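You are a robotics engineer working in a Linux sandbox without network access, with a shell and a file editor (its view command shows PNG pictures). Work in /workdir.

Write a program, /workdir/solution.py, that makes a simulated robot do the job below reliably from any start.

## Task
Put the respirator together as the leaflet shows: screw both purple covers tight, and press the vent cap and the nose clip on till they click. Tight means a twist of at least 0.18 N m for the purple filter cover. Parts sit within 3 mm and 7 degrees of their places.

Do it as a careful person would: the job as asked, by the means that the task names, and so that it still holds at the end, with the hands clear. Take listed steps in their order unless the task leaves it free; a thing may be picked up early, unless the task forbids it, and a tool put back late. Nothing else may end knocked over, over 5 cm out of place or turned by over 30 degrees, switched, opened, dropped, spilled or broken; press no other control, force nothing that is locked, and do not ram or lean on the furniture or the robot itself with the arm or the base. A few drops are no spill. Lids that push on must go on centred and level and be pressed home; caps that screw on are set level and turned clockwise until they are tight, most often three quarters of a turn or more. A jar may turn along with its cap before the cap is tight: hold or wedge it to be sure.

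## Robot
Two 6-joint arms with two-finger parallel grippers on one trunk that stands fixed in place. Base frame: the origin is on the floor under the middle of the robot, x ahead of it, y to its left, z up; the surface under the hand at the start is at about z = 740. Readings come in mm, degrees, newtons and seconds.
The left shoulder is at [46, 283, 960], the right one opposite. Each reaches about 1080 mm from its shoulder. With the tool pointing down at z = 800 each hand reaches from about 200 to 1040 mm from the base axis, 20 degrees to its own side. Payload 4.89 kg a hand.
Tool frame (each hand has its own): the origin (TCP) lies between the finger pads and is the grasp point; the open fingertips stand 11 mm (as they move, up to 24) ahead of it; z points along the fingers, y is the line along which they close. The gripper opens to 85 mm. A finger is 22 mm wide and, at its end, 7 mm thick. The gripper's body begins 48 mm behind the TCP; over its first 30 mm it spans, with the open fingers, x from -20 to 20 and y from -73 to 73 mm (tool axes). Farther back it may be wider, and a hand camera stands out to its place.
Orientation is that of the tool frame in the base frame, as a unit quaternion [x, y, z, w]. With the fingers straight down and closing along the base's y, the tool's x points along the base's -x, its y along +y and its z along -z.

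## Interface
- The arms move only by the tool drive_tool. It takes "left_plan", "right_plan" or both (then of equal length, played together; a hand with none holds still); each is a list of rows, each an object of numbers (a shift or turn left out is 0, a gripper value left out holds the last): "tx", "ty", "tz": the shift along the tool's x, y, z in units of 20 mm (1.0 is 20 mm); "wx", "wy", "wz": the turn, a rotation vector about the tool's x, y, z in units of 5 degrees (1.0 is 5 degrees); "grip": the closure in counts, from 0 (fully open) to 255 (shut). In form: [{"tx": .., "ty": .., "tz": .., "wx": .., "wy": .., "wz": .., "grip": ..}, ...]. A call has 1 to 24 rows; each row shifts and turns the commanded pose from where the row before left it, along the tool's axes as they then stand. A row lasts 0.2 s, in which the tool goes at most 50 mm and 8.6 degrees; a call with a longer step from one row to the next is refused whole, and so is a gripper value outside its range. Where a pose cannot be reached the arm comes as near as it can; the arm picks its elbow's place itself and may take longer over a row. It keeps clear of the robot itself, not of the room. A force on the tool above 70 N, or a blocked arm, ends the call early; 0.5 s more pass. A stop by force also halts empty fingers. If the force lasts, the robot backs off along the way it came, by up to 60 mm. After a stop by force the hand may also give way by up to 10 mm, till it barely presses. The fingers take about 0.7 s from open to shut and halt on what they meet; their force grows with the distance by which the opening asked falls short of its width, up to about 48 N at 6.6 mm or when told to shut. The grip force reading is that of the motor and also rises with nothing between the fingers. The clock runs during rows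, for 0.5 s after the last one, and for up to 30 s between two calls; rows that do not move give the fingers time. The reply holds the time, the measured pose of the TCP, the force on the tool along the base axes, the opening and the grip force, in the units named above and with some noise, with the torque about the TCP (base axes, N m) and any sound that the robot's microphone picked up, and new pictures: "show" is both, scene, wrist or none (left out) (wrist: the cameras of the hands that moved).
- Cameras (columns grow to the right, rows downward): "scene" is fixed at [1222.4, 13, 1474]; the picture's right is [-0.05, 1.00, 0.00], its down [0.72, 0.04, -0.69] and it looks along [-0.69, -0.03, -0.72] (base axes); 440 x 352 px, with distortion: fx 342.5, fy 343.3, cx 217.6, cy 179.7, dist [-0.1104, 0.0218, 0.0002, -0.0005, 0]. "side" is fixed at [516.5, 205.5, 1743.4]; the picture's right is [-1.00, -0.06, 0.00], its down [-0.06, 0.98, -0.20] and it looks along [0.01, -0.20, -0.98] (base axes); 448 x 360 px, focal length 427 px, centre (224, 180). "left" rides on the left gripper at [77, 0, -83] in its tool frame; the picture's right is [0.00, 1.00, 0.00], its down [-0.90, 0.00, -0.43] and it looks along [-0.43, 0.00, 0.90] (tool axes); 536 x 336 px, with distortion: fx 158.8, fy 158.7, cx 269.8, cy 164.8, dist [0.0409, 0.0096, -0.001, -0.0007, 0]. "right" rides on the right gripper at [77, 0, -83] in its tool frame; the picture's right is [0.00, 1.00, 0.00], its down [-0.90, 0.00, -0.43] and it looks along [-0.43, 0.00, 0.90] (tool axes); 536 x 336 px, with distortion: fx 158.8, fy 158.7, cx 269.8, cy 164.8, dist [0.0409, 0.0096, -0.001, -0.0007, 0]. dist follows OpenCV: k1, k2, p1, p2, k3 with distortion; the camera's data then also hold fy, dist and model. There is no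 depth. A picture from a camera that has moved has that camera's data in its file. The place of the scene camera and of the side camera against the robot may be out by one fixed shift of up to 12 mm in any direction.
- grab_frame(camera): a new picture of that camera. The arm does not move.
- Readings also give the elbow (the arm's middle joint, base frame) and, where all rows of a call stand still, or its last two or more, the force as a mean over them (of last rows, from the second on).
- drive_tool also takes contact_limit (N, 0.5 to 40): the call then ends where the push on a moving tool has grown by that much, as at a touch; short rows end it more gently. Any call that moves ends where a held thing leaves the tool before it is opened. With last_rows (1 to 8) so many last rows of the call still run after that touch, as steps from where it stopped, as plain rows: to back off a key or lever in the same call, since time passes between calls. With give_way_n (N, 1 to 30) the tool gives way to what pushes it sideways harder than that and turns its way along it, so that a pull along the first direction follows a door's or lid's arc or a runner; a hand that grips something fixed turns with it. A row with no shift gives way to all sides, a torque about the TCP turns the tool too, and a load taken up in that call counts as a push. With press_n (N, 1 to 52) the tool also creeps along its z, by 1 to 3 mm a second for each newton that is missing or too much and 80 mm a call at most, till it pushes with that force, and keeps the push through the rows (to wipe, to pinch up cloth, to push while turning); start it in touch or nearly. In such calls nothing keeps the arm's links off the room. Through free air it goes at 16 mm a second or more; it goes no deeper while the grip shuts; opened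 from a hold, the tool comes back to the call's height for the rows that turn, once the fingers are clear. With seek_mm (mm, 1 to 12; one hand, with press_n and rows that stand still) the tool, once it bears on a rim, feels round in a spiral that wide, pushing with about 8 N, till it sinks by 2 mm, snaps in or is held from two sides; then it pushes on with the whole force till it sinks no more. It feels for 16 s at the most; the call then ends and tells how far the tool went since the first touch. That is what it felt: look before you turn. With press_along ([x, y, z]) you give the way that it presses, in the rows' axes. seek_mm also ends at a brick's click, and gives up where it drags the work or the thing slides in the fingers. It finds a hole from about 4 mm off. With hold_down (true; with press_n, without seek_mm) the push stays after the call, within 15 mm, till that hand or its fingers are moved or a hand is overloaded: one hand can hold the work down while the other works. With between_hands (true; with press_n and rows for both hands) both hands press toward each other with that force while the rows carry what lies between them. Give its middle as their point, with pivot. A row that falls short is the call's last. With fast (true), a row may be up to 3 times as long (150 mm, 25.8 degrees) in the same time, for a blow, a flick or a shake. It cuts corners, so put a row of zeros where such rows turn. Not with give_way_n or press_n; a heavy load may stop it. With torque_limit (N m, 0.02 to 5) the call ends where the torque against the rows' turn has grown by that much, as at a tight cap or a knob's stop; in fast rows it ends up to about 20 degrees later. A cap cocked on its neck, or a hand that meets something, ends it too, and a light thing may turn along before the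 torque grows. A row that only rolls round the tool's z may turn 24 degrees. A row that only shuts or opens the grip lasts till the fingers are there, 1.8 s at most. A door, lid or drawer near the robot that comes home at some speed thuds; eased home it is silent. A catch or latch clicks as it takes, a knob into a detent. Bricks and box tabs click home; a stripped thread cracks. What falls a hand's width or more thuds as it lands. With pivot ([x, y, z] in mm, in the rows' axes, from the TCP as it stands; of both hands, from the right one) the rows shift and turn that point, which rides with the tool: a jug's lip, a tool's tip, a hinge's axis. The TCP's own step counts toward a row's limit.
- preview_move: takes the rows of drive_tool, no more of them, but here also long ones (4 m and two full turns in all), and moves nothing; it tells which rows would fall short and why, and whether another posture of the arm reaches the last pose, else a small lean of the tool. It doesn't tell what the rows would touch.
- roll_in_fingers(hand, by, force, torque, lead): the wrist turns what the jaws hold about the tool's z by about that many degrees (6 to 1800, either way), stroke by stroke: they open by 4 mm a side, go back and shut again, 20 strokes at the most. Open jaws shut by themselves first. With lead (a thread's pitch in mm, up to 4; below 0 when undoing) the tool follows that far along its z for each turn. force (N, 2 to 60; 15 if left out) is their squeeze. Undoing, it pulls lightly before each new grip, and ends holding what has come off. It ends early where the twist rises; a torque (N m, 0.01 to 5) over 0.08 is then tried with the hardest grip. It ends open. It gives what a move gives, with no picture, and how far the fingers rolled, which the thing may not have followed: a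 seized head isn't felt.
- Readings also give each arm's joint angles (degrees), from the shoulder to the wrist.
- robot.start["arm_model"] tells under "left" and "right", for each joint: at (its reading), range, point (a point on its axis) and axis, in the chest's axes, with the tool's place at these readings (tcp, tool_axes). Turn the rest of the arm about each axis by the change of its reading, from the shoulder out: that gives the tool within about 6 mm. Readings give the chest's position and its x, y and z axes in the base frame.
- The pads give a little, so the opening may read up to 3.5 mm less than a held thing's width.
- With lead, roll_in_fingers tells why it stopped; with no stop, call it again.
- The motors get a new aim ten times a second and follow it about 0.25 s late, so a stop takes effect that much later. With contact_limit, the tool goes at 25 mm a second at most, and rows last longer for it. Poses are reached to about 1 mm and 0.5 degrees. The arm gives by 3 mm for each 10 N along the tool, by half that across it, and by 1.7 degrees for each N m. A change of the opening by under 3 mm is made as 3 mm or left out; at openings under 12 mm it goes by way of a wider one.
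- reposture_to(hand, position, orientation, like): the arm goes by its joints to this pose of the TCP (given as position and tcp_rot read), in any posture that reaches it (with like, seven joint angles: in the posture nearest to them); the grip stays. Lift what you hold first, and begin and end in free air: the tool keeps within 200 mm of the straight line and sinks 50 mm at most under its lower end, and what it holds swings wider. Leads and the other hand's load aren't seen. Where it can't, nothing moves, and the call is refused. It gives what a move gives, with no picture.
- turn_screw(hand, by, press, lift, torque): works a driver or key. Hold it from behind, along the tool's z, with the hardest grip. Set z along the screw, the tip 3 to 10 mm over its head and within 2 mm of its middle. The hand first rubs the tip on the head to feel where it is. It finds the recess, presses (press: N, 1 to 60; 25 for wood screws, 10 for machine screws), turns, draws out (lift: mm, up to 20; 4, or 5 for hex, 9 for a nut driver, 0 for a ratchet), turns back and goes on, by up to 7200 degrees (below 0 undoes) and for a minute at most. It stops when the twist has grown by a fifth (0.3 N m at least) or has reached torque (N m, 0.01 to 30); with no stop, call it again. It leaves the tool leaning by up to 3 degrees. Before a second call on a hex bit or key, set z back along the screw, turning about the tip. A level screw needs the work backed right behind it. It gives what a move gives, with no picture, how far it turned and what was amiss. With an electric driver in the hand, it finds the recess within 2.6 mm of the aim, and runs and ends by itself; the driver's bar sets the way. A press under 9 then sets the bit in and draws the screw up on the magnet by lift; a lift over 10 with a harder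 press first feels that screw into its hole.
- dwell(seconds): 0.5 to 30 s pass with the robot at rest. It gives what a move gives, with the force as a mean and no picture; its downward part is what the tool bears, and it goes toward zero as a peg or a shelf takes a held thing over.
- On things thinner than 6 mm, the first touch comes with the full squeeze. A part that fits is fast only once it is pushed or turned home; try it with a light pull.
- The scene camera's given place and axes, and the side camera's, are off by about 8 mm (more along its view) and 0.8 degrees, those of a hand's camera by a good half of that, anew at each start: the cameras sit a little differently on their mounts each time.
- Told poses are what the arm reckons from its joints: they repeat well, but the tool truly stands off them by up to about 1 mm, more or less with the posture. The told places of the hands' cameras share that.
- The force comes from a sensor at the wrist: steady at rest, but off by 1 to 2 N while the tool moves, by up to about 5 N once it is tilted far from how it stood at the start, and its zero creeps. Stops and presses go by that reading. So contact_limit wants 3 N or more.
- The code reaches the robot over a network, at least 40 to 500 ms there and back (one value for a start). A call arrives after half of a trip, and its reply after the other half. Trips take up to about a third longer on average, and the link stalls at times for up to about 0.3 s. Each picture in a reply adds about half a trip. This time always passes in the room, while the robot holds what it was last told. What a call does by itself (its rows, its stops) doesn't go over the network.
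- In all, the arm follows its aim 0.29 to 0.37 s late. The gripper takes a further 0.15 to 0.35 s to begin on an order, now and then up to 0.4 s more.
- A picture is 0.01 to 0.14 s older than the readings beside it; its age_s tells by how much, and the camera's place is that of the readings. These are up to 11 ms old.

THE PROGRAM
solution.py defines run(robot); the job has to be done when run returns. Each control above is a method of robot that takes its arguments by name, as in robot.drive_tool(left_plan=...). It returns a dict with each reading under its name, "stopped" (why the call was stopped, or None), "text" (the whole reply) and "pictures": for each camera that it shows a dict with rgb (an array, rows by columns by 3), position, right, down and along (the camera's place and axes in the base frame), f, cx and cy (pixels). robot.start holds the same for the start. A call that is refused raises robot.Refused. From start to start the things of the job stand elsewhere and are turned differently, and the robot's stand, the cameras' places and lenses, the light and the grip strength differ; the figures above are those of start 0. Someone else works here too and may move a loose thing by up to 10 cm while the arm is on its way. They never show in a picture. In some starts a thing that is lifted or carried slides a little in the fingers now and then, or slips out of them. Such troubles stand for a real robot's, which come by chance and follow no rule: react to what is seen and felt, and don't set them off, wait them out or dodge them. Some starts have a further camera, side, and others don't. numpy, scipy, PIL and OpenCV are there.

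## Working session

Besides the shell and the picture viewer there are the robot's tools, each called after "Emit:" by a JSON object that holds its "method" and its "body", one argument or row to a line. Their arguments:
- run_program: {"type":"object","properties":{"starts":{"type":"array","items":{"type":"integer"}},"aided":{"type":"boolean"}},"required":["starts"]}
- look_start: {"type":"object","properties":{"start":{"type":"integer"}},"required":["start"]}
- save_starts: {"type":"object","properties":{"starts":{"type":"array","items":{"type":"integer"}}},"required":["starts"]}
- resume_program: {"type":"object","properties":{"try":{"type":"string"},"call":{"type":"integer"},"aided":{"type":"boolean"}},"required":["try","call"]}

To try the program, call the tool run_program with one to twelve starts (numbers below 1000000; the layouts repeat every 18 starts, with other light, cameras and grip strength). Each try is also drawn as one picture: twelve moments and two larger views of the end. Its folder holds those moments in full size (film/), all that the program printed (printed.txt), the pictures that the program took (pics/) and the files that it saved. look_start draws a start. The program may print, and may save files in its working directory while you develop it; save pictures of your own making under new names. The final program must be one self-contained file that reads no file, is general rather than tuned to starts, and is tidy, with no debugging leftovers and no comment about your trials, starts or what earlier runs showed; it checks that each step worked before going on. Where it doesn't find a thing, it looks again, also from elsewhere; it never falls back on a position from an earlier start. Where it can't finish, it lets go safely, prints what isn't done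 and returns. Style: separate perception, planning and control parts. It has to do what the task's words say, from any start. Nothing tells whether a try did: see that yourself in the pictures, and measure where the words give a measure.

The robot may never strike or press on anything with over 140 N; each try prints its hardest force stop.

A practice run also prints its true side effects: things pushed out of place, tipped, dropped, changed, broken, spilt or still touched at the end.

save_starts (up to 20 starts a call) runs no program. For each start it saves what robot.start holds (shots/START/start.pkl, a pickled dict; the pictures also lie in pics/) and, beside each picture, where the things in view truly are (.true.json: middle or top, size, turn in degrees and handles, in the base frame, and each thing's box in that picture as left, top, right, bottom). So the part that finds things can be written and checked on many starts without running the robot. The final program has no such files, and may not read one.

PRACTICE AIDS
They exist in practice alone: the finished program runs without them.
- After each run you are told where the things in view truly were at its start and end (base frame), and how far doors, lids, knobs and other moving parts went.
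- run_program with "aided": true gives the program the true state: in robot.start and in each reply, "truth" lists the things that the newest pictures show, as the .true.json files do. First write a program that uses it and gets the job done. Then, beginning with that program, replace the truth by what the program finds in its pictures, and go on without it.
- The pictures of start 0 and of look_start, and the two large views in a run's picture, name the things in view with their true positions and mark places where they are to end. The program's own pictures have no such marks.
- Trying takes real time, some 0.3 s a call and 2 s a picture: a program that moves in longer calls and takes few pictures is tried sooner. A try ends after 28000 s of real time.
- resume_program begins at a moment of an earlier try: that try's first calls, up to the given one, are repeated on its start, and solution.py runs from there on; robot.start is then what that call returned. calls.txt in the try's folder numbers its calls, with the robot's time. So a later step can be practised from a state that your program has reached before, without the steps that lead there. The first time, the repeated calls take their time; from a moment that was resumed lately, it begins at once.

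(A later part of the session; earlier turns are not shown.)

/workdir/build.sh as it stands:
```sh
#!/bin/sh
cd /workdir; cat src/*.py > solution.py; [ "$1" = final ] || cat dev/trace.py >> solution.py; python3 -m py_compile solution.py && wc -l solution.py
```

```bash
cd /workdir && ./build.sh final && wc -l solution.py && ls runs | tail -5 && cat solution.py | sed -n 1,420p
```

```text
1319 solution.py
1319 solution.py
029_start62
029_start63
030_start64
030_start65
031_start51
"""Puts a respirator together: valves, rings, nose clip, vent cap, cartridges, discs, covers.

Lengths are in mm, angles in degrees and forces in N, in the robot's base frame.
A pose is [x, y, z, yaw, lean_x, lean_y]: a place, a turn about the vertical, and then a tilt that
swings the downward axis toward the level vector `lean`, whose length is the angle.
"""
from contextlib import suppress
from dataclasses import dataclass
from functools import partial

import cv2
import numpy as np
from scipy.optimize import least_squares
from scipy.spatial.transform import Rotation

# ======================================================================================
# Geometry
# ======================================================================================

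UP = np.array([0.0, 0.0, 1.0])
FLIP = np.diag([1.0, -1.0, -1.0])
CAMERA = np.array([77.0, 0.0, -83.0])       # a hand's camera, in the tool frame
TABLE = 740.0


def norm(v):
    return np.linalg.norm(v, axis=-1)


def unit(v):
    return v / np.maximum(norm(v), 1e-9)[..., None]


def wrap(angle, period=360.0):
    return (angle + period / 2) % period - period / 2


def bearing(angle):
    return np.array([np.cos(np.radians(angle)), np.sin(np.radians(angle))])


def turn(degrees):
    return Rotation.from_rotvec(np.radians(degrees)).as_matrix()


def make_pose(xy, z, yaw=0.0, lean=(0.0, 0.0)):
    return np.array([xy[0], xy[1], z, yaw, lean[0], lean[1]], float)


def raised(pose, height):
    return pose + [0, 0, height, 0, 0, 0]


def axes(pose):
    """Axes of a thing at this pose; its z points up."""
    return turn([pose[5], -pose[4], 0]) @ turn([0, 0, pose[3]])


def tool_axes(pose):
    """Axes of a tool at this pose; its z points down and its camera lies toward the yaw."""
    return axes(pose) @ FLIP


def pose_from_axes(place, frame, near_yaw=0.0):
    lean = -unit(frame[:2, 2]) * np.degrees(np.arccos(np.clip(frame[2, 2], -1, 1)))
    level = turn([lean[1], -lean[0], 0]).T @ frame
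    yaw = np.degrees(np.arctan2(level[1, 0], level[0, 0]))
    return np.r_[place, near_yaw + wrap(yaw - near_yaw), lean]


def to_world(pose, points):
    return np.asarray(points, float) @ axes(pose).T + pose[:3]


def to_local(pose, points):
    return (np.asarray(points, float) - pose[:3]) @ axes(pose)


def compose(pose, local):
    """A pose that is given in the frame of another."""
    return pose_from_axes(to_world(pose, local[:3]), axes(pose) @ axes(local), pose[3] + local[3])


def relative(pose, other):
    """The other pose in the frame of this one."""
    return pose_from_axes(to_local(pose, other[:3]), axes(pose).T @ axes(other), other[3] - pose[3])


def turned_to(pose, yaw):
    return np.r_[pose[:3], yaw, pose[4:]]


def circle(radius, z, count=60):
    """Points of a circle and their outward normals."""
    out = np.c_[bearing(np.arange(count) * 360 / count).T, np.zeros(count)]
    return out * radius + z * UP, out


def rounded(width, depth, radius, z, step=3.0):
    """Points of a rectangle with round corners and their outward normals."""
    points, normals = [], []
    for side in range(4):
        a, b = (width / 2, depth / 2) if side % 2 == 0 else (depth / 2, width / 2)
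        count = max(1, round(2 * (b - radius) / step))
        along = ((np.arange(count) + 0.5) / count * 2 - 1) * (b - radius)
        bend = max(2, round(radius * np.pi / 2 / step))
        arc = np.c_[bearing((np.arange(bend) + 0.5) * 90 / bend).T, np.zeros(bend)]
        frame = turn([0, 0, 90 * side]).T
        points += [np.c_[np.full(count, a), along, np.full(count, z)] @ frame,
                   (arc * radius + [a - radius, b - radius, z]) @ frame]
        normals += [np.tile(frame[0], (count, 1)), arc @ frame]
    return np.vstack(points), np.vstack(normals)


def tip_ahead(opening):
    """How far the fingertips stand ahead of the TCP."""
    return np.interp(opening, [0, 18.4, 32.4, 45.4, 58.3, 72.4, 85.3], [24.2, 24.2, 23.4, 21.9, 19.3, 15.6, 11.0])


class Reach:
    """Closed-form reach of one arm, from the model that the robot gives."""

    def __init__(self, start, side):
        model = start["arm_model"][side]
        chest, origin = np.array(start["chest axes"]).T, np.array(start["chest position"])
        point, axis = np.array(model["point"]) @ chest.T + origin, np.array(model["axis"]) @ chest.T
        across = axis[1]
        self.base = np.r_[point[0, :2], point[1, 2]]
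        self.span = sum(norm(np.cross(point[b] - point[a], across)) for a, b in ((1, 3), (3, 4)))
        self.offset = (point[6] - point[0]) @ across
        self.link = abs((point[6] - point[5]) @ axis[5])
        self.tool = abs((chest @ model["tcp"] + origin - point[5]) @ axis[6])
        self.roll_limit = model["range"][6][1]
        self.roll_sense = np.sign((chest @ model["tcp"] + origin - point[5]) @ axis[6])

    def _wrist(self, pose):
        down = tool_axes(pose)[:, 2]
        wrist = pose[:3] - self.tool * down - self.base
        heading = np.degrees(np.arctan2(wrist[1], wrist[0]) - np.arcsin(np.clip(self.offset / norm(wrist[:2]), -1, 1)))
        across = np.r_[bearing(heading + 90), 0]
        return wrist - self.link * unit(np.cross(down, across)) - self.offset * across, heading

    def heading(self, xy):
        """Bearing along which the arm stretches to this place."""
        return self._wrist(make_pose(xy, TABLE))[1]

    def roll(self, pose):
        """Angle of the last joint, clockwise from above."""
        return self._wrist(pose)[1] + 180 - pose[3]

    def yaws(self, xy, through, step):
        """The yaws, `step` apart and passing through a given one, that the wrist's range holds at this place."""
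        middle = self.heading(xy) + 180
        return middle + wrap(through + np.arange(0, 360, step) - middle)

    def slack(self, pose):
        """Length that the arm has to spare at this pose; far below zero where the wrist can't roll so far."""
        if abs(self.roll(pose)) > self.roll_limit - 9:
            return -999.0
        return self.span - norm(self._wrist(pose)[0])


# ======================================================================================
# Perception
# ======================================================================================

X, Y, Z, YAW, LEAN_X, LEAN_Y = np.eye(6)    # the ways in which a pose can change
FINGER_ROW = 180                            # below this row a hand's picture may show its own fingers


class View:
    """A picture with its camera; `tool` is the pose of the hand that carries the camera."""

    def __init__(self, picture, mount=np.zeros(6), tool=None):
        self.tool = tool
        self.focal = np.array([picture["f"], picture.get("fy", picture["f"])])
        self.centre = np.array([picture["cx"], picture["cy"]])
        self.distortion = np.array(picture.get("dist", np.zeros(5)), float)
        self.told_eye = np.array(picture["position"], float)
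        left, _, right = np.linalg.svd(np.column_stack([picture["right"], picture["down"], picture["along"]]))
        self.told_frame = left @ right
        self.set_mount(mount)
        self.image = cv2.GaussianBlur(picture["rgb"].astype(np.float32), (0, 0), 0.6)
        self.board = self._board_colour()

    def _board_colour(self):
        colours = self.image[::3, ::3].reshape(-1, 3)
        strength = (colours[:, 1] - colours[:, 0] - abs(colours[:, 2] - colours[:, 1])) / level(colours)
        teal = colours[strength > max(0.6 * np.percentile(strength, 97), 0.08)]
        return np.median(teal, axis=0) if len(teal) > 50 else np.array([100.0, 150.0, 150.0])

    def set_mount(self, mount):
        self.eye = self.told_eye + self.told_frame @ mount[:3]
        self.frame = self.told_frame @ turn(mount[3:])

    def project(self, points):
        local = (np.asarray(points, float) - self.eye) @ self.frame
        depth = np.maximum(local[..., 2], 1e-3)
        x, y = local[..., 0] / depth, local[..., 1] / depth
        k1, k2, p1, p2, k3 = self.distortion
        r2 = np.minimum(x * x + y * y, 5)
        gain = 1 + r2 * (k1 + r2 * (k2 + r2 * k3))
        return np.stack([x * gain + 2 * p1 * x * y + p2 * (r2 + 2 * x * x),
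                         y * gain + p1 * (r2 + 2 * y * y) + 2 * p2 * x * y], -1) * self.focal + self.centre

    def sees(self, points):
        rows = self.image.shape[0] if self.tool is None else FINGER_ROW
        pixels = self.project(points)
        return np.all((pixels > 2) & (pixels < [self.image.shape[1] - 3, rows - 3]), axis=-1)

    def sample(self, pixels):
        flat = np.clip(pixels, -9, 9999).astype(np.float32).reshape(pixels.shape[0], -1, 2)
        colours = cv2.remap(self.image, flat, None, cv2.INTER_CUBIC, borderMode=cv2.BORDER_REPLICATE)
        return np.maximum(colours, 0).reshape(*pixels.shape[:-1], 3)

    def tint(self, name, colours):
        """How much of a named tint colours have, from 0 to 1, with the board's colour as the yardstick."""
        (r, g, b), (r0, g0, b0) = (np.moveaxis(c / level(c)[..., None], -1, 0) for c in (colours, self.board))
        b = b + g0 - b0
        teal = (g - r) / (g0 - r0)
        values = {
            "teal": lambda: np.minimum(2.5 * teal - 0.75, 2 - 10 * abs(b - g)),
            "plain": lambda: np.minimum(1.75 - 2.5 * teal, 2 - 6 * np.maximum(r - g, abs(b - g))),
            "blue": lambda: np.minimum(np.maximum((b - g - 0.07) / 0.08, (colours[..., 2] - 243) / 8), (g - r - 0.08) / 0.1),
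            "warm": lambda: np.minimum((r - b - 0.05) / 0.1, (g - b - 0.03) / 0.06),
            "purple": lambda: np.minimum((r - g + 0.04) / 0.1, (b - g - 0.1) / 0.15),
        }
        return np.clip(values[name](), 0, 1).astype(np.float32)

    def brightness(self, colours):
        """Against the board's, as a logarithm."""
        return np.log(level(colours) / level(self.board)).astype(np.float32)


def level(colours):
    return colours.mean(-1) + 15


def grid(pose, width, depth, cell, z=0.0):
    """Points that cover a level rectangle, as the rows and columns of a top view."""
    x, y = np.meshgrid(*(np.arange(-(size // (2 * cell)), size // (2 * cell) + 1) * cell for size in (width, depth)))
    return to_world(pose, np.dstack([x, y, np.full(x.shape, z)]))


def mean_over(image, shape):
    """At each place of a top view, the mean over a shape that is centred there."""
    return cv2.filter2D(image, -1, shape.astype(np.float32) / max(shape.sum(), 1), borderType=cv2.BORDER_REPLICATE)


def box_distance(points, width, depth, radius=0.0):
    """Signed distance from a rectangle with round corners."""
    excess = np.abs(points[..., :2]) - [width / 2 - radius, depth / 2 - radius]
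    return norm(np.maximum(excess, 0)) + np.minimum(excess.max(-1), 0) - radius


class Edges:
    """The edges that a view shows near an outline, which is given as points and normals in a thing's own frame.

    `judge` rates the colours on the inner and outer side of an edge; `reach` is how many pixels off it may lie.
    """

    def __init__(self, view, pose, points, normals, judge, reach, usable):
        self.view, self.points = view, points
        pixels, ahead, outside = (view.project(to_world(pose, points + 0.1 * shift))
                                  for shift in (0, np.cross(UP, normals), normals))
        self.across = unit(ahead - pixels)[:, ::-1] * [1, -1]
        self.across *= np.sign(((outside - pixels) * self.across).sum(1))[:, None]
        steps = np.arange(-reach - 3, reach + 3.01, 0.5)
        profile = view.sample(pixels[:, None] + steps[:, None] * self.across[:, None])
        inner, outer, steps = profile[:, :-8], profile[:, 8:], steps[4:-4]
        slope = np.abs(((profile[:, 3:-5] - profile[:, 5:-3]) * unit(inner - outer)).sum(2))
        fitting = np.clip(judge(inner, outer), 0, 1)
        peak = np.zeros(slope.shape, bool)
        peak[:, 1:-1] = (slope[:, 1:-1] >= slope[:, :-2]) & (slope[:, 1:-1] > slope[:, 2:]) & (slope[:, 1:-1] > 2)
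        score = peak * np.sqrt(slope) * fitting * np.exp(-0.5 * (steps / reach) ** 2)
        row, best = np.arange(len(pixels)), np.clip(score.argmax(1), 1, len(steps) - 2)
        before, top, after = (slope[row, best + k] for k in (-1, 0, 1))
        shift = steps[best] + np.clip(0.25 * (before - after) / np.minimum(before - 2 * top + after, -1e-6), -0.5, 0.5)
        self.pixels = pixels + shift[:, None] * self.across
        self.weight = fitting[row, best] * (score[row, best] > 0) * np.minimum(1, top / 8) * usable

    def offsets(self, pose):
        return ((self.view.project(to_world(pose, self.points)) - self.pixels) * self.across).sum(1)

    def misfit(self, pose):
        return (self.offsets(pose) * self.weight)[self.weight > 0]

    def share(self, pose):
        """Part of the outline that lies on an edge."""
        return np.mean((self.weight > 0.2) & (np.abs(self.offsets(pose)) < 0.7))


def fit_outline(views, pose, find, free, reaches=(3.0, 2.0, 1.5)):
    """Moves a pose along the rows of `free` till the edges that `find` gives fit. Also tells each view's share."""
    for reach in reaches:
        edges = [find(view, pose, reach) for view in views]

        def residuals(change):
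            return np.concatenate([edge.misfit(pose + change @ free) for edge in edges] + [0.01 * change])

        pose = pose + least_squares(residuals, np.zeros(len(free)), loss="cauchy", f_scale=0.2 * reach).x @ free
    return pose, np.array([edge.share(pose) for edge in edges])


def hidden(eye, points, discs, margin=0.0):
    """Whether level discs (x, y, z, radius) stand between the eye and these points."""
    behind = np.zeros(points.shape[:-1], bool)
    for x, y, z, radius in discs:
        share = ((z - points[..., 2]) / (eye[2] - points[..., 2]))[..., None]
        behind |= (norm((points + share * (eye - points))[..., :2] - (x, y)) < radius + margin) & (share[..., 0] > 0)
    return behind

# ---- The board and the mask. Their poses, and those of loose parts, lie at their feet. ----

BOARD = (760.0, 330.0)
BOARD_HEIGHT = 9.0
PLATE = (150.0, 160.0, 20.5)                # the white plate that the mask is strapped to
PLATE_HEIGHT = 18.2
PLATE_OUTLINE = rounded(*PLATE, PLATE_HEIGHT)
CUPS, VENT, NOSE = ((46.0, 0.0), (-46.0, 0.0)), (0.0, -52.0), (0.0, 46.0)
RIM = 80.0
MASK_BODY = ([(0, -12, 20, 58), (0, 20, 20, 40), (0, 45, 20, 27), (0, -4, 50, 42),        # level discs: x, y, z, radius
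              (*NOSE, 45, 17), (*NOSE, 62, 15), (*VENT, 50, 19), (*VENT, 68, 17)]
             + [(*cup, z, 30) for cup in CUPS for z in (50, 65, RIM)])


def find_board(views):
    """The board's rough pose, with its y pointing away from the robot, or None."""
    cell = 8.0
    points = grid(make_pose((650, 0), TABLE + BOARD_HEIGHT), 1500, 1700, cell)
    seen = [view.sees(points) for view in views]
    teal = sum(view.tint("teal", view.sample(view.project(points))) * part for view, part in zip(views, seen))
    teal = (teal / np.maximum(sum(seen), 1)).astype(np.float32)
    offsets = grid(np.zeros(6), 900, 900, cell)
    best, found = 0.2, None
    for yaw in np.arange(0, 180, 1.5):
        distance = box_distance(to_local(make_pose((0, 0), 0, yaw), offsets), *BOARD)
        score = mean_over(teal, distance < 0) - 0.3 * mean_over(teal, (distance > 0) & (distance < 30))
        if score.max() > best:
            best, place = score.max(), points.reshape(-1, 3)[score.argmax()]
            found = make_pose(place, place[2], yaw if bearing(yaw + 90) @ place[:2] > 0 else yaw + 180)
    return found


def match_mask(view, near, span, yaws, discs):
    """Searches a top view around a pose for the mask's light plate and dark body. Gives a score and the pose."""
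    cell = 2.5
    points = grid(make_pose(near, near[2]), 2 * span + 260, 2 * span + 260, cell, PLATE_HEIGHT)
    colours, seen = view.sample(view.project(points)), view.sees(points)
    teal = np.where(seen, view.tint("teal", colours), 0.5).astype(np.float32)
    light = (np.clip(view.brightness(colours), -0.8, 0.3) * seen).astype(np.float32)
    patch = grid(make_pose(near, near[2]), 260, 260, cell, PLATE_HEIGHT)
    best = (-np.inf, near)
    for yaw in yaws:
        pose = make_pose(near, near[2], yaw)
        eye, local = to_local(pose, view.eye), to_local(pose, patch)
        distance, body, bare_body = box_distance(local, *PLATE), hidden(eye, local, discs), hidden(eye, local, MASK_BODY)
        plate, around = (distance < 0) & ~body, (distance > 0) & (distance < 14) & ~body
        score = mean_over(teal, around) - mean_over(teal, plate) + mean_over(light, plate) - mean_over(light, bare_body)
        score[norm(points[..., :2] - near[:2]) > span] = -np.inf
        best = max(best, (score.max(), make_pose(points.reshape(-1, 3)[score.argmax()], near[2], yaw)), key=lambda b: b[0])
    return best


def plate_edges(view, mask, reach, discs):
    """The plate's edges that face away from the camera: there nothing but its top meets the board."""
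    def judge(inner, outer):
        return np.minimum(2 * (view.tint("plain", inner) - view.tint("plain", outer)) - 0.3,
                          (view.brightness(inner) - view.brightness(outer) + 0.25) / 0.15)

    (points, normals), eye = PLATE_OUTLINE, to_local(mask, view.eye)
    usable = (((eye - points) * normals).sum(1) < -3) & view.sees(to_world(mask, points)) & ~hidden(eye, points, discs, 1.5)
    return Edges(view, mask, points, normals, judge, reach, usable)


def fit_mask(view, mask, discs):
    pose, shares = fit_outline([view], mask, partial(plate_edges, discs=discs), [X, Y, YAW])
    return pose, shares[0]


def calibrate(views, mask, discs):
    """Finds how a hand's camera sits on its mount, and the mask's pose, from several views of the plate."""
    yaws = mask[3] + np.arange(-9, 10, 3)
    edges = [plate_edges(view, fit_mask(view, match_mask(view, mask, 35, yaws, discs)[1], discs)[0], 2.0, discs)
             for view in views]

    def placed(values):
        for view in views:
            view.set_mount(values[:6])
        return mask + [values[6], values[7], 0, values[8], 0, 0]

    def residuals(values):
        pose = placed(values)
        return np.concatenate([edge.misfit(pose) for edge in edges] + [0.05 * values[:6]])

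    values = np.zeros(9)
    for scale in (3.0, 0.6, 0.3):
        values = least_squares(residuals, values, loss="cauchy", f_scale=scale).x
        edges = [plate_edges(view, placed(values), 1.5 + scale / 2, discs) for view in views]
    return values[:6], placed(values), np.array([edge.share(placed(values)) for edge in edges])


def pin_contrast(view, mask):
    """How clearly the mask's two nose pins and its vent post stand out as light spots."""
    contrast = 0.0
    for spot in ((-9.0, NOSE[1], 67.0), (9.0, NOSE[1], 67.0), (*VENT, 75.0)):
        middle, around = (view.brightness(view.sample(view.project(to_world(mask, circle(radius, 0, 12)[0] + spot))))
                          for radius in (1.0, 6.0))
        contrast += np.clip(middle.mean() - np.median(around), -0.3, 0.3)
    return contrast


# ---- Loose parts. ----

@dataclass(frozen=True)
class Kind:
    """A kind of part. Its outline lies `face` above its foot."""
    name: str
    count: int
    tint: str
```

```bash
cd /workdir && sed -n 420,900p solution.py
```

```text
    tint: str
    width: float
    face: float
    height: float
    length: float = 0.0                     # of a part that isn't round
    bore: float = 0.0
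    spokes: tuple = ()                      # radii between which its top has dark slots
    knob: float = 0.0                       # width of what rises above the outline
    stand: float = 0.0                      # height of the rails that it is laid out on

    @property
    def radius(self):
        return np.hypot(self.width, self.length) / 2

    def distance(self, points):
        """Signed distance from the outline."""
        if self.length:
            return box_distance(points, self.length, self.width, 5.0)
        return norm(points[..., :2]) - self.width / 2

    def outline(self):
        if self.length:
            return rounded(self.length, self.width, 5.0, self.face, 2.0)
        return circle(self.width / 2, self.face)


VALVE = Kind("valve disc", 3, "blue", 24.0, 1.7, 11.0, knob=12.0)
RING = Kind("sealing ring", 2, "warm", 51.3, 5.0, 5.0, bore=31.0, stand=8.0)
CLIP = Kind("nose clip", 1, "warm", 20.0, 11.0, 12.0, length=40.0)
CAP = Kind("vent cap", 1, "plain", 39.0, 19.5, 21.0, spokes=(6.0, 15.0))
CARTRIDGE = Kind("filter cartridge", 2, "plain", 52.0, 26.0, 26.0, spokes=(8.0, 20.0))
DISC = Kind("filter disc", 2, "plain", 46.0, 5.0, 5.0, stand=8.0)
COVER = Kind("filter cover", 2, "purple", 65.4, 28.0, 41.0, knob=48.0)
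KINDS = (VALVE, RING, CLIP, CAP, CARTRIDGE, DISC, COVER)


@dataclass(eq=False)
class Part:
    kind: Kind
    pose: np.ndarray
    score: float = 1.0


def match_part(view, kind, points, yaws):
    """For each yaw, how well each place of a top view fits as the middle of a part's outline."""
    colours = view.sample(view.project(points))
    tint, light = view.tint(kind.tint, colours), view.brightness(colours)
    scores = []
    for yaw in yaws:
        offsets = grid(make_pose((0, 0), 0, -yaw), kind.radius * 2 + 20, kind.radius * 2 + 20, norm(points[0, 1] - points[0, 0]))
        distance, radius = kind.distance(offsets), norm(offsets)
        inside, around = (distance < -1) & (radius >= kind.bore / 2), (distance > 3) & (distance < 9)
        fits = mean_over(tint, inside)
        if kind.tint == "plain":
            first, last = kind.spokes or (6.0, 17.0)
            for angle in range(0, 360, 90):
                side = offsets[..., :2] @ bearing(angle) >= 0.6 * radius
                rim = mean_over(light, inside & side & (radius > last))
                slots = rim - mean_over(light, side & (radius > first) & (radius < last))
                lighter = rim - mean_over(light, around & side)
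                shows = (slots + 0.02) / 0.1 if kind.spokes else np.minimum(1.5 - np.abs(slots) / 0.1, lighter / 0.1)
                fits = np.min([fits, shows, 2 * mean_over(tint, inside & side) - 1], axis=0)
        scores.append(np.maximum(fits, 0) * (1 - mean_over(tint, around)))
    return np.array(scores)


def find_parts(views, area, size, cell=2.0):
    """All parts that views from above show in an area, the clearest first."""
    found = []
    for kind in KINDS:
        points = grid(area, size[0] + 130, size[1] + 130, cell, kind.stand + kind.face)
        yaws = np.arange(0, 180, 15) if kind.length else [0]
        scores, total = 0, 0
        for view in views:
            slant = norm((view.eye - points)[..., :2]) / (view.eye - points)[..., 2]
            whole = cv2.erode(view.sees(points).astype(np.uint8), np.ones((int(kind.width / cell) + 1,) * 2))
            weight = whole * np.exp(-(slant / 0.5) ** 2)
            scores, total = scores + match_part(view, kind, points, yaws) * weight, total + weight
        scores = scores / np.maximum(total, 0.02)
        best = scores.max(0)
        for row, column in np.argwhere((best > 0.2) & (best == cv2.dilate(best, np.ones((7, 7))))):
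            pose = make_pose(points[row, column], area[2] + kind.stand, area[3] + yaws[scores[:, row, column].argmax()])
            found.append(Part(kind, pose, best[row, column]))
    parts = []
    for part in sorted(found, key=lambda part: -part.score):
        if all(norm((part.pose - other.pose)[:2]) > 0.4 * (part.kind.width + other.kind.width) for other in parts):
            parts.append(part)
    return [part for part in parts if box_distance(to_local(area, part.pose[:3]), *size) < 0]


def shows_part(view, kind, pose):
    """Whether a view shows a part's tint just inside its outline."""
    points = to_world(pose, kind.outline()[0] * [0.8, 0.8, 1])
    return view.tint(kind.tint, view.sample(view.project(points[None]))).mean() > 0.35


def part_edges(view, pose, reach, kind):
    """A part's silhouette: its foot where its side faces the camera, and its face elsewhere."""
    def judge(inner, outer):
        differs = np.maximum(1 - view.tint(kind.tint, outer), (view.brightness(inner) - view.brightness(outer) - 0.05) / 0.15)
        return 2 * view.tint(kind.tint, inner) * np.minimum(differs, 1) - 0.3

    (points, normals), eye = kind.outline(), to_local(pose, view.eye)
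    points[((eye - points) * normals).sum(1) > 0, 2] = 0
    knob = [(0, 0, z, kind.knob / 2) for z in np.linspace(kind.face + 1, kind.height, 3) if kind.knob]
    return Edges(view, pose, points, normals, judge, reach, ~hidden(eye, points, knob, 1.5))


def fit_part(views, kind, pose, free):
    return fit_outline(views, pose, partial(part_edges, kind=kind), free + [YAW] * bool(kind.length))


def measure_part(views, part, floor):
    """Fits a loose part to a view from above and any closer ones; None if they disagree.

    It lies level on the board or on its rails unless the views clearly show otherwise.
    """
    kind = part.kind
    fits = [fit_part(views, kind, make_pose(part.pose, floor + height, part.pose[3]), [X, Y]) for height in {0.0, kind.stand}]
    pose, shares = max(fits, key=lambda fit: fit[1].mean())
    if len(views) == 1:
        return pose
    leans = [part.pose[4:]] + [30 * bearing(angle) for angle in range(0, 360, 90) if shares.min() < 0.7]
    free, free_shares = max((fit_part(views, kind, np.r_[part.pose[:4], lean], [X, Y, Z, LEAN_X, LEAN_Y]) for lean in leans),
                            key=lambda fit: fit[1].mean())
    if (norm(free[4:]) > 16 or abs(free[2] - pose[2]) > 4) and free_shares.min() > max(shares.min() + 0.1, 0.4):
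        return free
    (above, _), (close, share) = (fit_part([view], kind, pose, [X, Y]) for view in (views[0], views[-1]))
    return above if share[0] > 0.2 and norm((above - close)[:2]) < 3.5 else None


def lies_aside(view, kind, pose):
    """Whether a view clearly shows a part some way off this pose."""
    found, shares = fit_part([view], kind, pose, [X, Y])
    return shares[0] > 0.45 and norm((found - pose)[:2]) > 3.3


class Scene:
    """What is known of the board, the mask and the parts."""

    def __init__(self, board):
        self.board, self.mask = board, None
        self.parts, self.rails = [], []
        self.discs = list(MASK_BODY)        # the mask with what is fitted to it

    @property
    def floor(self):
        return self.board[2]

    def note_parts(self, views, area, size, forget):
        """Enters the parts that these views show in an area; within `forget` of its middle they replace all others."""
        def apart(part, others):
            return all(norm((part.pose - other.pose)[:2]) > 20 for other in others)

        found = [part for part in find_parts(views, area, size)
                 if box_distance(to_local(self.mask, part.pose[:3]), *PLATE) > 0
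                 and box_distance(to_local(self.board, part.pose[:3]), *BOARD) < (80 if part.score > 0.55 else 0)]
        near = [part for part in found if norm((part.pose - area)[:2]) < forget]
        self.parts = near + [part for part in self.parts if norm((part.pose - area)[:2]) >= forget and apart(part, near)]
        self.parts += [part for part in found if part.score > 0.6 and apart(part, self.parts)]

    def note_mask(self, view):
        """Follows the mask; tells whether this view shows it well enough to aim by."""
        for yaws in (np.arange(-8, 9, 4), np.arange(-60, 61, 4)):
            rough = match_mask(view, self.mask, 130, self.mask[3] + yaws, self.discs)[1]
            pose, share = fit_mask(view, rough, self.discs)
            if share > 0.2:
                self.mask = pose
                return norm((pose[:3] - view.eye)[:2]) < 45
        return False

    def mask_stayed(self, view):
        pose, share = fit_mask(view, self.mask, self.discs)
        return share > 0.06 and norm((pose - self.mask)[:2]) < 2.5

    def note_fitted(self, step):
        self.discs += [(*step.xy, step.foot + z, step.kind.radius) for z in (0, step.kind.face)]
        if step.kind.knob:
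            self.discs.append((*step.xy, step.foot + step.kind.height, step.kind.knob / 2))


# ======================================================================================
# Planning
# ======================================================================================

TRAVEL = 170.0                              # height of a travelling TCP over the board
HOVER = 50.0                                # length of the straight way to and from a grasp or a seat
SPARE = 8.0                                 # reach that an arm is to keep in hand


@dataclass(frozen=True)
class Handling:
    """How a kind of part is handled. Heights count from its foot."""
    wide: float                             # openings of the fingers: on the way down to the part,
    shut: float                             # as asked for to grip it,
    holding: float                          # as read while it is held,
    loose: float                            # to let go of it on the mask,
    tamp: float                             # and to press it home with the fingertips
    tips: float                             # height of the fingertips while it is held
    top: float                              # and while it is pressed home
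    forces: tuple                           # pushes to try on it, in this order
    aside: float = 0.0                      # how far off its middle it is gripped
    guided: bool = True                     # its seat has a post or a rim to feel for
    clicks: bool = False


HANDLING = {
    VALVE: Handling(19.0, 9.0, 12.0, 20.0, 0.0, 2.2, 10.0, (0, 6, 12)),
    RING: Handling(26.0, 8.0, 12.0, 22.0, 27.0, 0.8, 4.3, (6, 12), aside=19.2, guided=False),
    CLIP: Handling(34.0, 16.0, 20.0, 29.0, 0.0, 1.8, 11.3, (20, 35, 45, 52, 52), clicks=True),
    CAP: Handling(54.0, 35.5, 38.6, 48.0, 0.0, 6.0, 20.3, (20, 35, 45, 52, 52), clicks=True),
    CARTRIDGE: Handling(68.0, 48.5, 51.7, 61.0, 0.0, 11.0, 22.5, (20, 35, 50)),
    DISC: Handling(60.0, 43.0, 45.8, 55.0, 15.0, 0.8, 5.0, (0, 5), guided=False),
    COVER: Handling(82.0, 61.0, 65.6, 76.0, 0.0, 12.0, 40.2, (5,), guided=False),
}


@dataclass(frozen=True)
class Step:
    """A part's place on the mask. Its foot is lowered to the height `low` at most, and is home at `foot`."""
    kind: Kind
    where: str
    xy: tuple
    low: float
    foot: float

    def seat(self, mask, height):
        return compose(mask, make_pose(self.xy, height))


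def in_cups(kind, low, foot):
    return [Step(kind, f"{name} cup", cup, low, foot) for name, cup in zip(("first", "second"), CUPS)]


STEPS = (in_cups(VALVE, 64.0, 68.0) + [Step(VALVE, "vent", VENT, 66.0, 70.0)] + in_cups(RING, RIM, 68.0)
         + [Step(CLIP, "nose", NOSE, 59.0, 62.0), Step(CAP, "vent", VENT, 61.0, 64.0)]
         + in_cups(CARTRIDGE, 72.5, 73.0) + in_cups(DISC, 94.0, 97.0) + in_cups(COVER, 76.0, 74.0))


def hand_hull(opening):
    """Points on the outside of a gripper and its camera, in the tool frame."""
    points = [(x, y, z) for x, y, z in np.array([[20, 73, -48], [45, 60, -80]])]
    for back in (0, 7, 14, 24, 34, 44, 54):
        thick, half = 7 + 0.65 * np.clip(back - 14, 0, 40), 11 + 0.4 * max(back - 25, 0)
        points += [(half, opening / 2 + y, tip_ahead(opening) - back) for y in (0, thick)]
    points = np.vstack([np.array(points) * [x, y, 1] for x in (-1, 0, 1) for y in (-1, 1)])
    return np.vstack([points] + [CAMERA + [x, y, 15] for x in (-25, 0, 25) for y in (-45, -15, 15, 45)])


def clearance(scene, tool, opening, skip=None):
    """Room between a hand and the mask, the loose parts, and the leaflet that slopes up behind the board."""
    points = hand_hull(opening) @ tool_axes(tool).T + tool[:3]
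    on_board = to_local(scene.board, points)
    room = [np.maximum((BOARD[1] / 2 + 7 - on_board[:, 1]) * 0.82 + on_board[:, 2] * 0.57, on_board[:, 2] - 270)]
    if scene.mask is not None:
        local = to_local(scene.mask, points)
        room.append(np.maximum(box_distance(local, *PLATE), local[:, 2] - PLATE_HEIGHT))
        room += [np.maximum(norm(local[:, :2] - (x, y)) - radius, local[:, 2] - z) for x, y, z, radius in scene.discs]
    for part in scene.parts:
        if part is not skip:
            local = to_local(part.pose, points)
            room.append(np.maximum(part.kind.distance(local), local[:, 2] - part.kind.height))
    return np.min(room)


def plan_view(scene, reach, point, height, yaw, slant=0.0):
    """A pose that puts the camera straight over a point, with about this yaw, or None."""
    options = []
    for option in reach.yaws(point, yaw, 15):
        for lean in range(0, 36, 4):
            pose = make_pose((0, 0), 0, option, lean * bearing(reach.heading(point)) + slant * bearing(option))
            pitch = pose[4:] @ bearing(option)
            ahead = height * np.tan(np.radians(min(2, 14 - pitch))) * bearing(option)       # keeps it clear of the fingers
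            pose[:3] = np.r_[point[:2] + ahead, scene.floor + height] - tool_axes(pose) @ CAMERA
            if reach.slack(pose) > SPARE and pitch > -3:
                options.append((abs(wrap(option - yaw)) / 30 + lean / 6, pose))
                break
    options.sort(key=lambda option: option[0])
    return next((pose for _, pose in options if clearance(scene, pose, 85) > 25), None)


def hover(tool, part):
    """Where a hand waits over a part or a seat."""
    return tool + np.r_[HOVER * axes(part)[:, 2], 0, 0, 0]


def workable(reach, tool, part):
    return min(reach.slack(tool), reach.slack(hover(tool, part))) > SPARE


def plan_hold(kind, lean=0.0):
    """The tool's pose in the frame of a part, when it leans about the line along which the fingers close."""
    handling = HANDLING[kind]
    hold = make_pose((0, handling.aside), handling.tips + 11 * np.sin(np.radians(abs(lean))), 0, (lean, 0))
    return hold + np.r_[axes(hold)[:, 2] * tip_ahead(handling.holding), 0, 0, 0]


def plan_grasp(scene, reach, part, yaw):
    """The tool's pose and its hold on a part, with much room, little lean and about this yaw, or None."""
    kind, best, found = part.kind, -np.inf, None
    uphill = np.degrees(np.arctan2(part.pose[5], part.pose[4])) if norm(part.pose[4:]) else None
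    yaws = (reach.yaws(part.pose, part.pose[3], 180) if kind.length else
            reach.yaws(part.pose, uphill, 180) if uphill is not None else reach.yaws(part.pose, scene.board[3], 10))
    for option in yaws:
        outward = np.sign(bearing(option) @ bearing(reach.heading(part.pose)))
        for lean in range(0, 41, 4):
            hold = plan_hold(kind, lean * outward)
            tool = compose(turned_to(part.pose, option), hold)
            if workable(reach, tool, part.pose):
                room = min(clearance(scene, tool, HANDLING[kind].wide, part), 8)
                worth = room + 3 * min(room - 1, 0) - lean / 2 - 4 * (lean > 0) - abs(option - yaw) / 180
                if worth > best and room > -3:
                    best, found = worth, (tool, hold)
                break
    return found


def plan_setting(scene, reach, kind, place, hold, yaw, any_yaw=False):
    """The tool's pose that brings a held part to a place, with much room and about this yaw, or None."""
    options = []
    for option in reach.yaws(place, place[3], 180 if kind.length and not any_yaw else 15):
        tool = compose(turned_to(place, option), hold)
        if workable(reach, tool, place):
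            options.append((min(clearance(scene, tool, HANDLING[kind].loose), 5) - abs(option - yaw) / 180, tool))
    return max(options, key=lambda option: option[0])[1] if options else None


def plan_free_spot(scene, kind, reaches):
    """A place on the board with much room around it, that all these arms reach with ease, or None."""
    points = grid(scene.board, *BOARD, 10.0).reshape(-1, 3)
    room = [-box_distance(to_local(scene.board, points), *BOARD), box_distance(to_local(scene.mask, points), *PLATE) - 25]
    room += [norm((points - part.pose[:3])[:, :2]) - part.kind.radius for part in scene.parts]
    room += [norm(points[:, :2] - rail) - 28 for rail in scene.rails]
    room = np.min(room, axis=0)
    for index in np.argsort(-room):
        above = make_pose(points[index], scene.floor + TRAVEL)
        if all(reach.slack(turned_to(above, reach.heading(above) + 180)) > 3 * SPARE for reach in reaches):
            return make_pose(above, scene.floor) if room[index] > kind.radius + 5 else None
    return None


def plan_route(scene, reach, start, goal):
    """Poses that lead up, across and down; the high ones are drawn in as far as the arm needs."""
    def high(pose):
        pose = raised(pose, max(scene.floor + TRAVEL - pose[2], 0))
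        inward = np.r_[-bearing(reach.heading(pose)), 0, 0, 0, 0]
        return next((pose + inward * k for k in range(0, 120, 5) if reach.slack(pose + inward * k) > SPARE), pose)

    if norm((goal - start)[:3]) < 20 and norm((goal - start)[3:]) < 15:
        return [goal]
    return [high(start), high(goal), goal]


def plan_parking(reach):
    """A pose beside the shoulder, out of the other arm's way."""
    return make_pose(reach.base[:2] + [360, 60 * np.sign(reach.base[1])], TABLE + 340, 180)

# ======================================================================================
# Control
# ======================================================================================

GIVE = 0.4                                  # mm by which an arm yields along the tool for each newton
TIGHT = 0.42                                # N m; well over the twist that counts as tight


class Failed(Exception):
    """Something did not work; the text says what was seen or felt."""


class Lost(Failed):
    """The part is no longer in the fingers or on its seat."""


class Missing(Failed):
    """The whole board has been searched for a part in vain."""


class Hand:
    """One arm with its gripper and camera."""

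    def __init__(self, robot, side):
        self.robot, self.side = robot, side
        self.reach = Reach(robot.start, side)
        self.reply = robot.start
        self.aim = self.pose                        # the commanded pose, as far as it is known
        self.mount = np.zeros(6)                    # how the camera sits off its told place
        self.hold = None                            # the tool's pose in the frame of the part that it holds
        self.clicked = False

    def read(self, name):
        return np.array(self.reply[f"{self.side}_{name}"], float)

    @property
    def pose(self):
        frame = Rotation.from_quat(self.read("tcp_rot")).as_matrix() @ FLIP
        place = self.read("position")
        return pose_from_axes(place, frame, self.reach.heading(place) + 180 - self.roll)

    @property
    def roll(self):
        return self.reach.roll_sense * self.read("joint angles")[-1]

    @property
    def opening(self):
        return float(self.read("gripper_width"))

    def _take(self, reply):
        self.reply = reply
        heard = " ".join(line for line in reply["text"].splitlines() if "heard" in line)
        self.clicked |= "snap" in heard or "click" in heard
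        return reply["stopped"]

    def _drive(self, rows, **options):
        try:
            stopped = self._take(self.robot.drive_tool(**{self.side + "_plan": rows}, **options))
        except self.robot.Refused as refusal:
            raise Failed(f"a move was refused: {refusal}") from refusal
        if stopped and "left the tool" in stopped:
            self.aim, self.hold = self.pose, None
            raise Lost("the part left the fingers")
        return stopped

    def _rows(self, path, step):
        rows, at = [], self.aim
        for goal in path:
            change = goal - at
            count = int(np.ceil(max(norm(change[:3]) / step, norm(change[3:]) / 7.5, 0.01)))
            for _ in range(count):
                frame, after = tool_axes(at), at + change / count
                spin = Rotation.from_matrix(frame.T @ tool_axes(after)).as_rotvec(degrees=True)
                values = np.r_[(after - at)[:3] @ frame / 20, spin / 5]
                rows.append(dict(zip(("tx", "ty", "tz", "wx", "wy", "wz"), values.tolist())))
                at = after
        return rows

    def _follow(self, path, step, **options):
        rows = self._rows(path, step)
        for first in range(0, len(rows), 24):
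            stopped = self._drive(rows[first:first + 24], **options)
            if stopped:
                self.aim = self.pose
                return stopped
        self.aim = np.array(path[-1], float)
        return None

    def move(self, *path, step=45.0):
        """Goes through poses in free air, and learns from where the tool ends what was truly commanded."""
        if self._follow(path, step):
            raise Failed("the hand met something on its way")
        error = self.pose - self.aim
        if norm(error[:3]) > 10 or norm(error[3:]) > 6:
            self.aim = self.pose
            raise Failed("the arm fell short")
        self.aim = self.aim + error * np.repeat([1 if norm(error[:3]) > 1.5 else 0.3, 1 if norm(error[3:]) > 1 else 0.3], 3)

    def settle(self, goal):
        """Makes up for what a move has missed."""
        for _ in range(3):
            self.move(goal)
            if norm((self.pose - goal)[:3]) < 0.6:
                break

    def feel(self, goal, step=2.0, force=4.0):
        """Goes straight toward a pose and stops at a touch, which it tells."""
        start = self.aim
        if not self._follow([goal], step, contact_limit=force):
            return False
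        way = unit((goal - start)[:3])
        self.aim = np.r_[start[:3] + way * ((self.pose - start)[:3] @ way), goal[3:]]
        return True

    def press(self, force, rows=({},) * 4, **options):
        """Pushes along the fingers while the rows run. Gives the pose under that push and why it was stopped."""
        stopped = self._drive(list(rows), press_n=force, **options)
        pose = self.pose
        self.aim = np.r_[pose[:3] + GIVE * max(self.read("ft_force")[2], 0) * tool_axes(pose)[:, 2], pose[3], self.aim[4:]]
        return pose, stopped

    def grip(self, opening):
        counts = np.interp(opening, [0, 4.3, 11.2, 18.4, 32.4, 45.4, 58.3, 72.4, 85.3],
                           [255, 240, 220, 200, 160, 120, 80, 40, 0])
```

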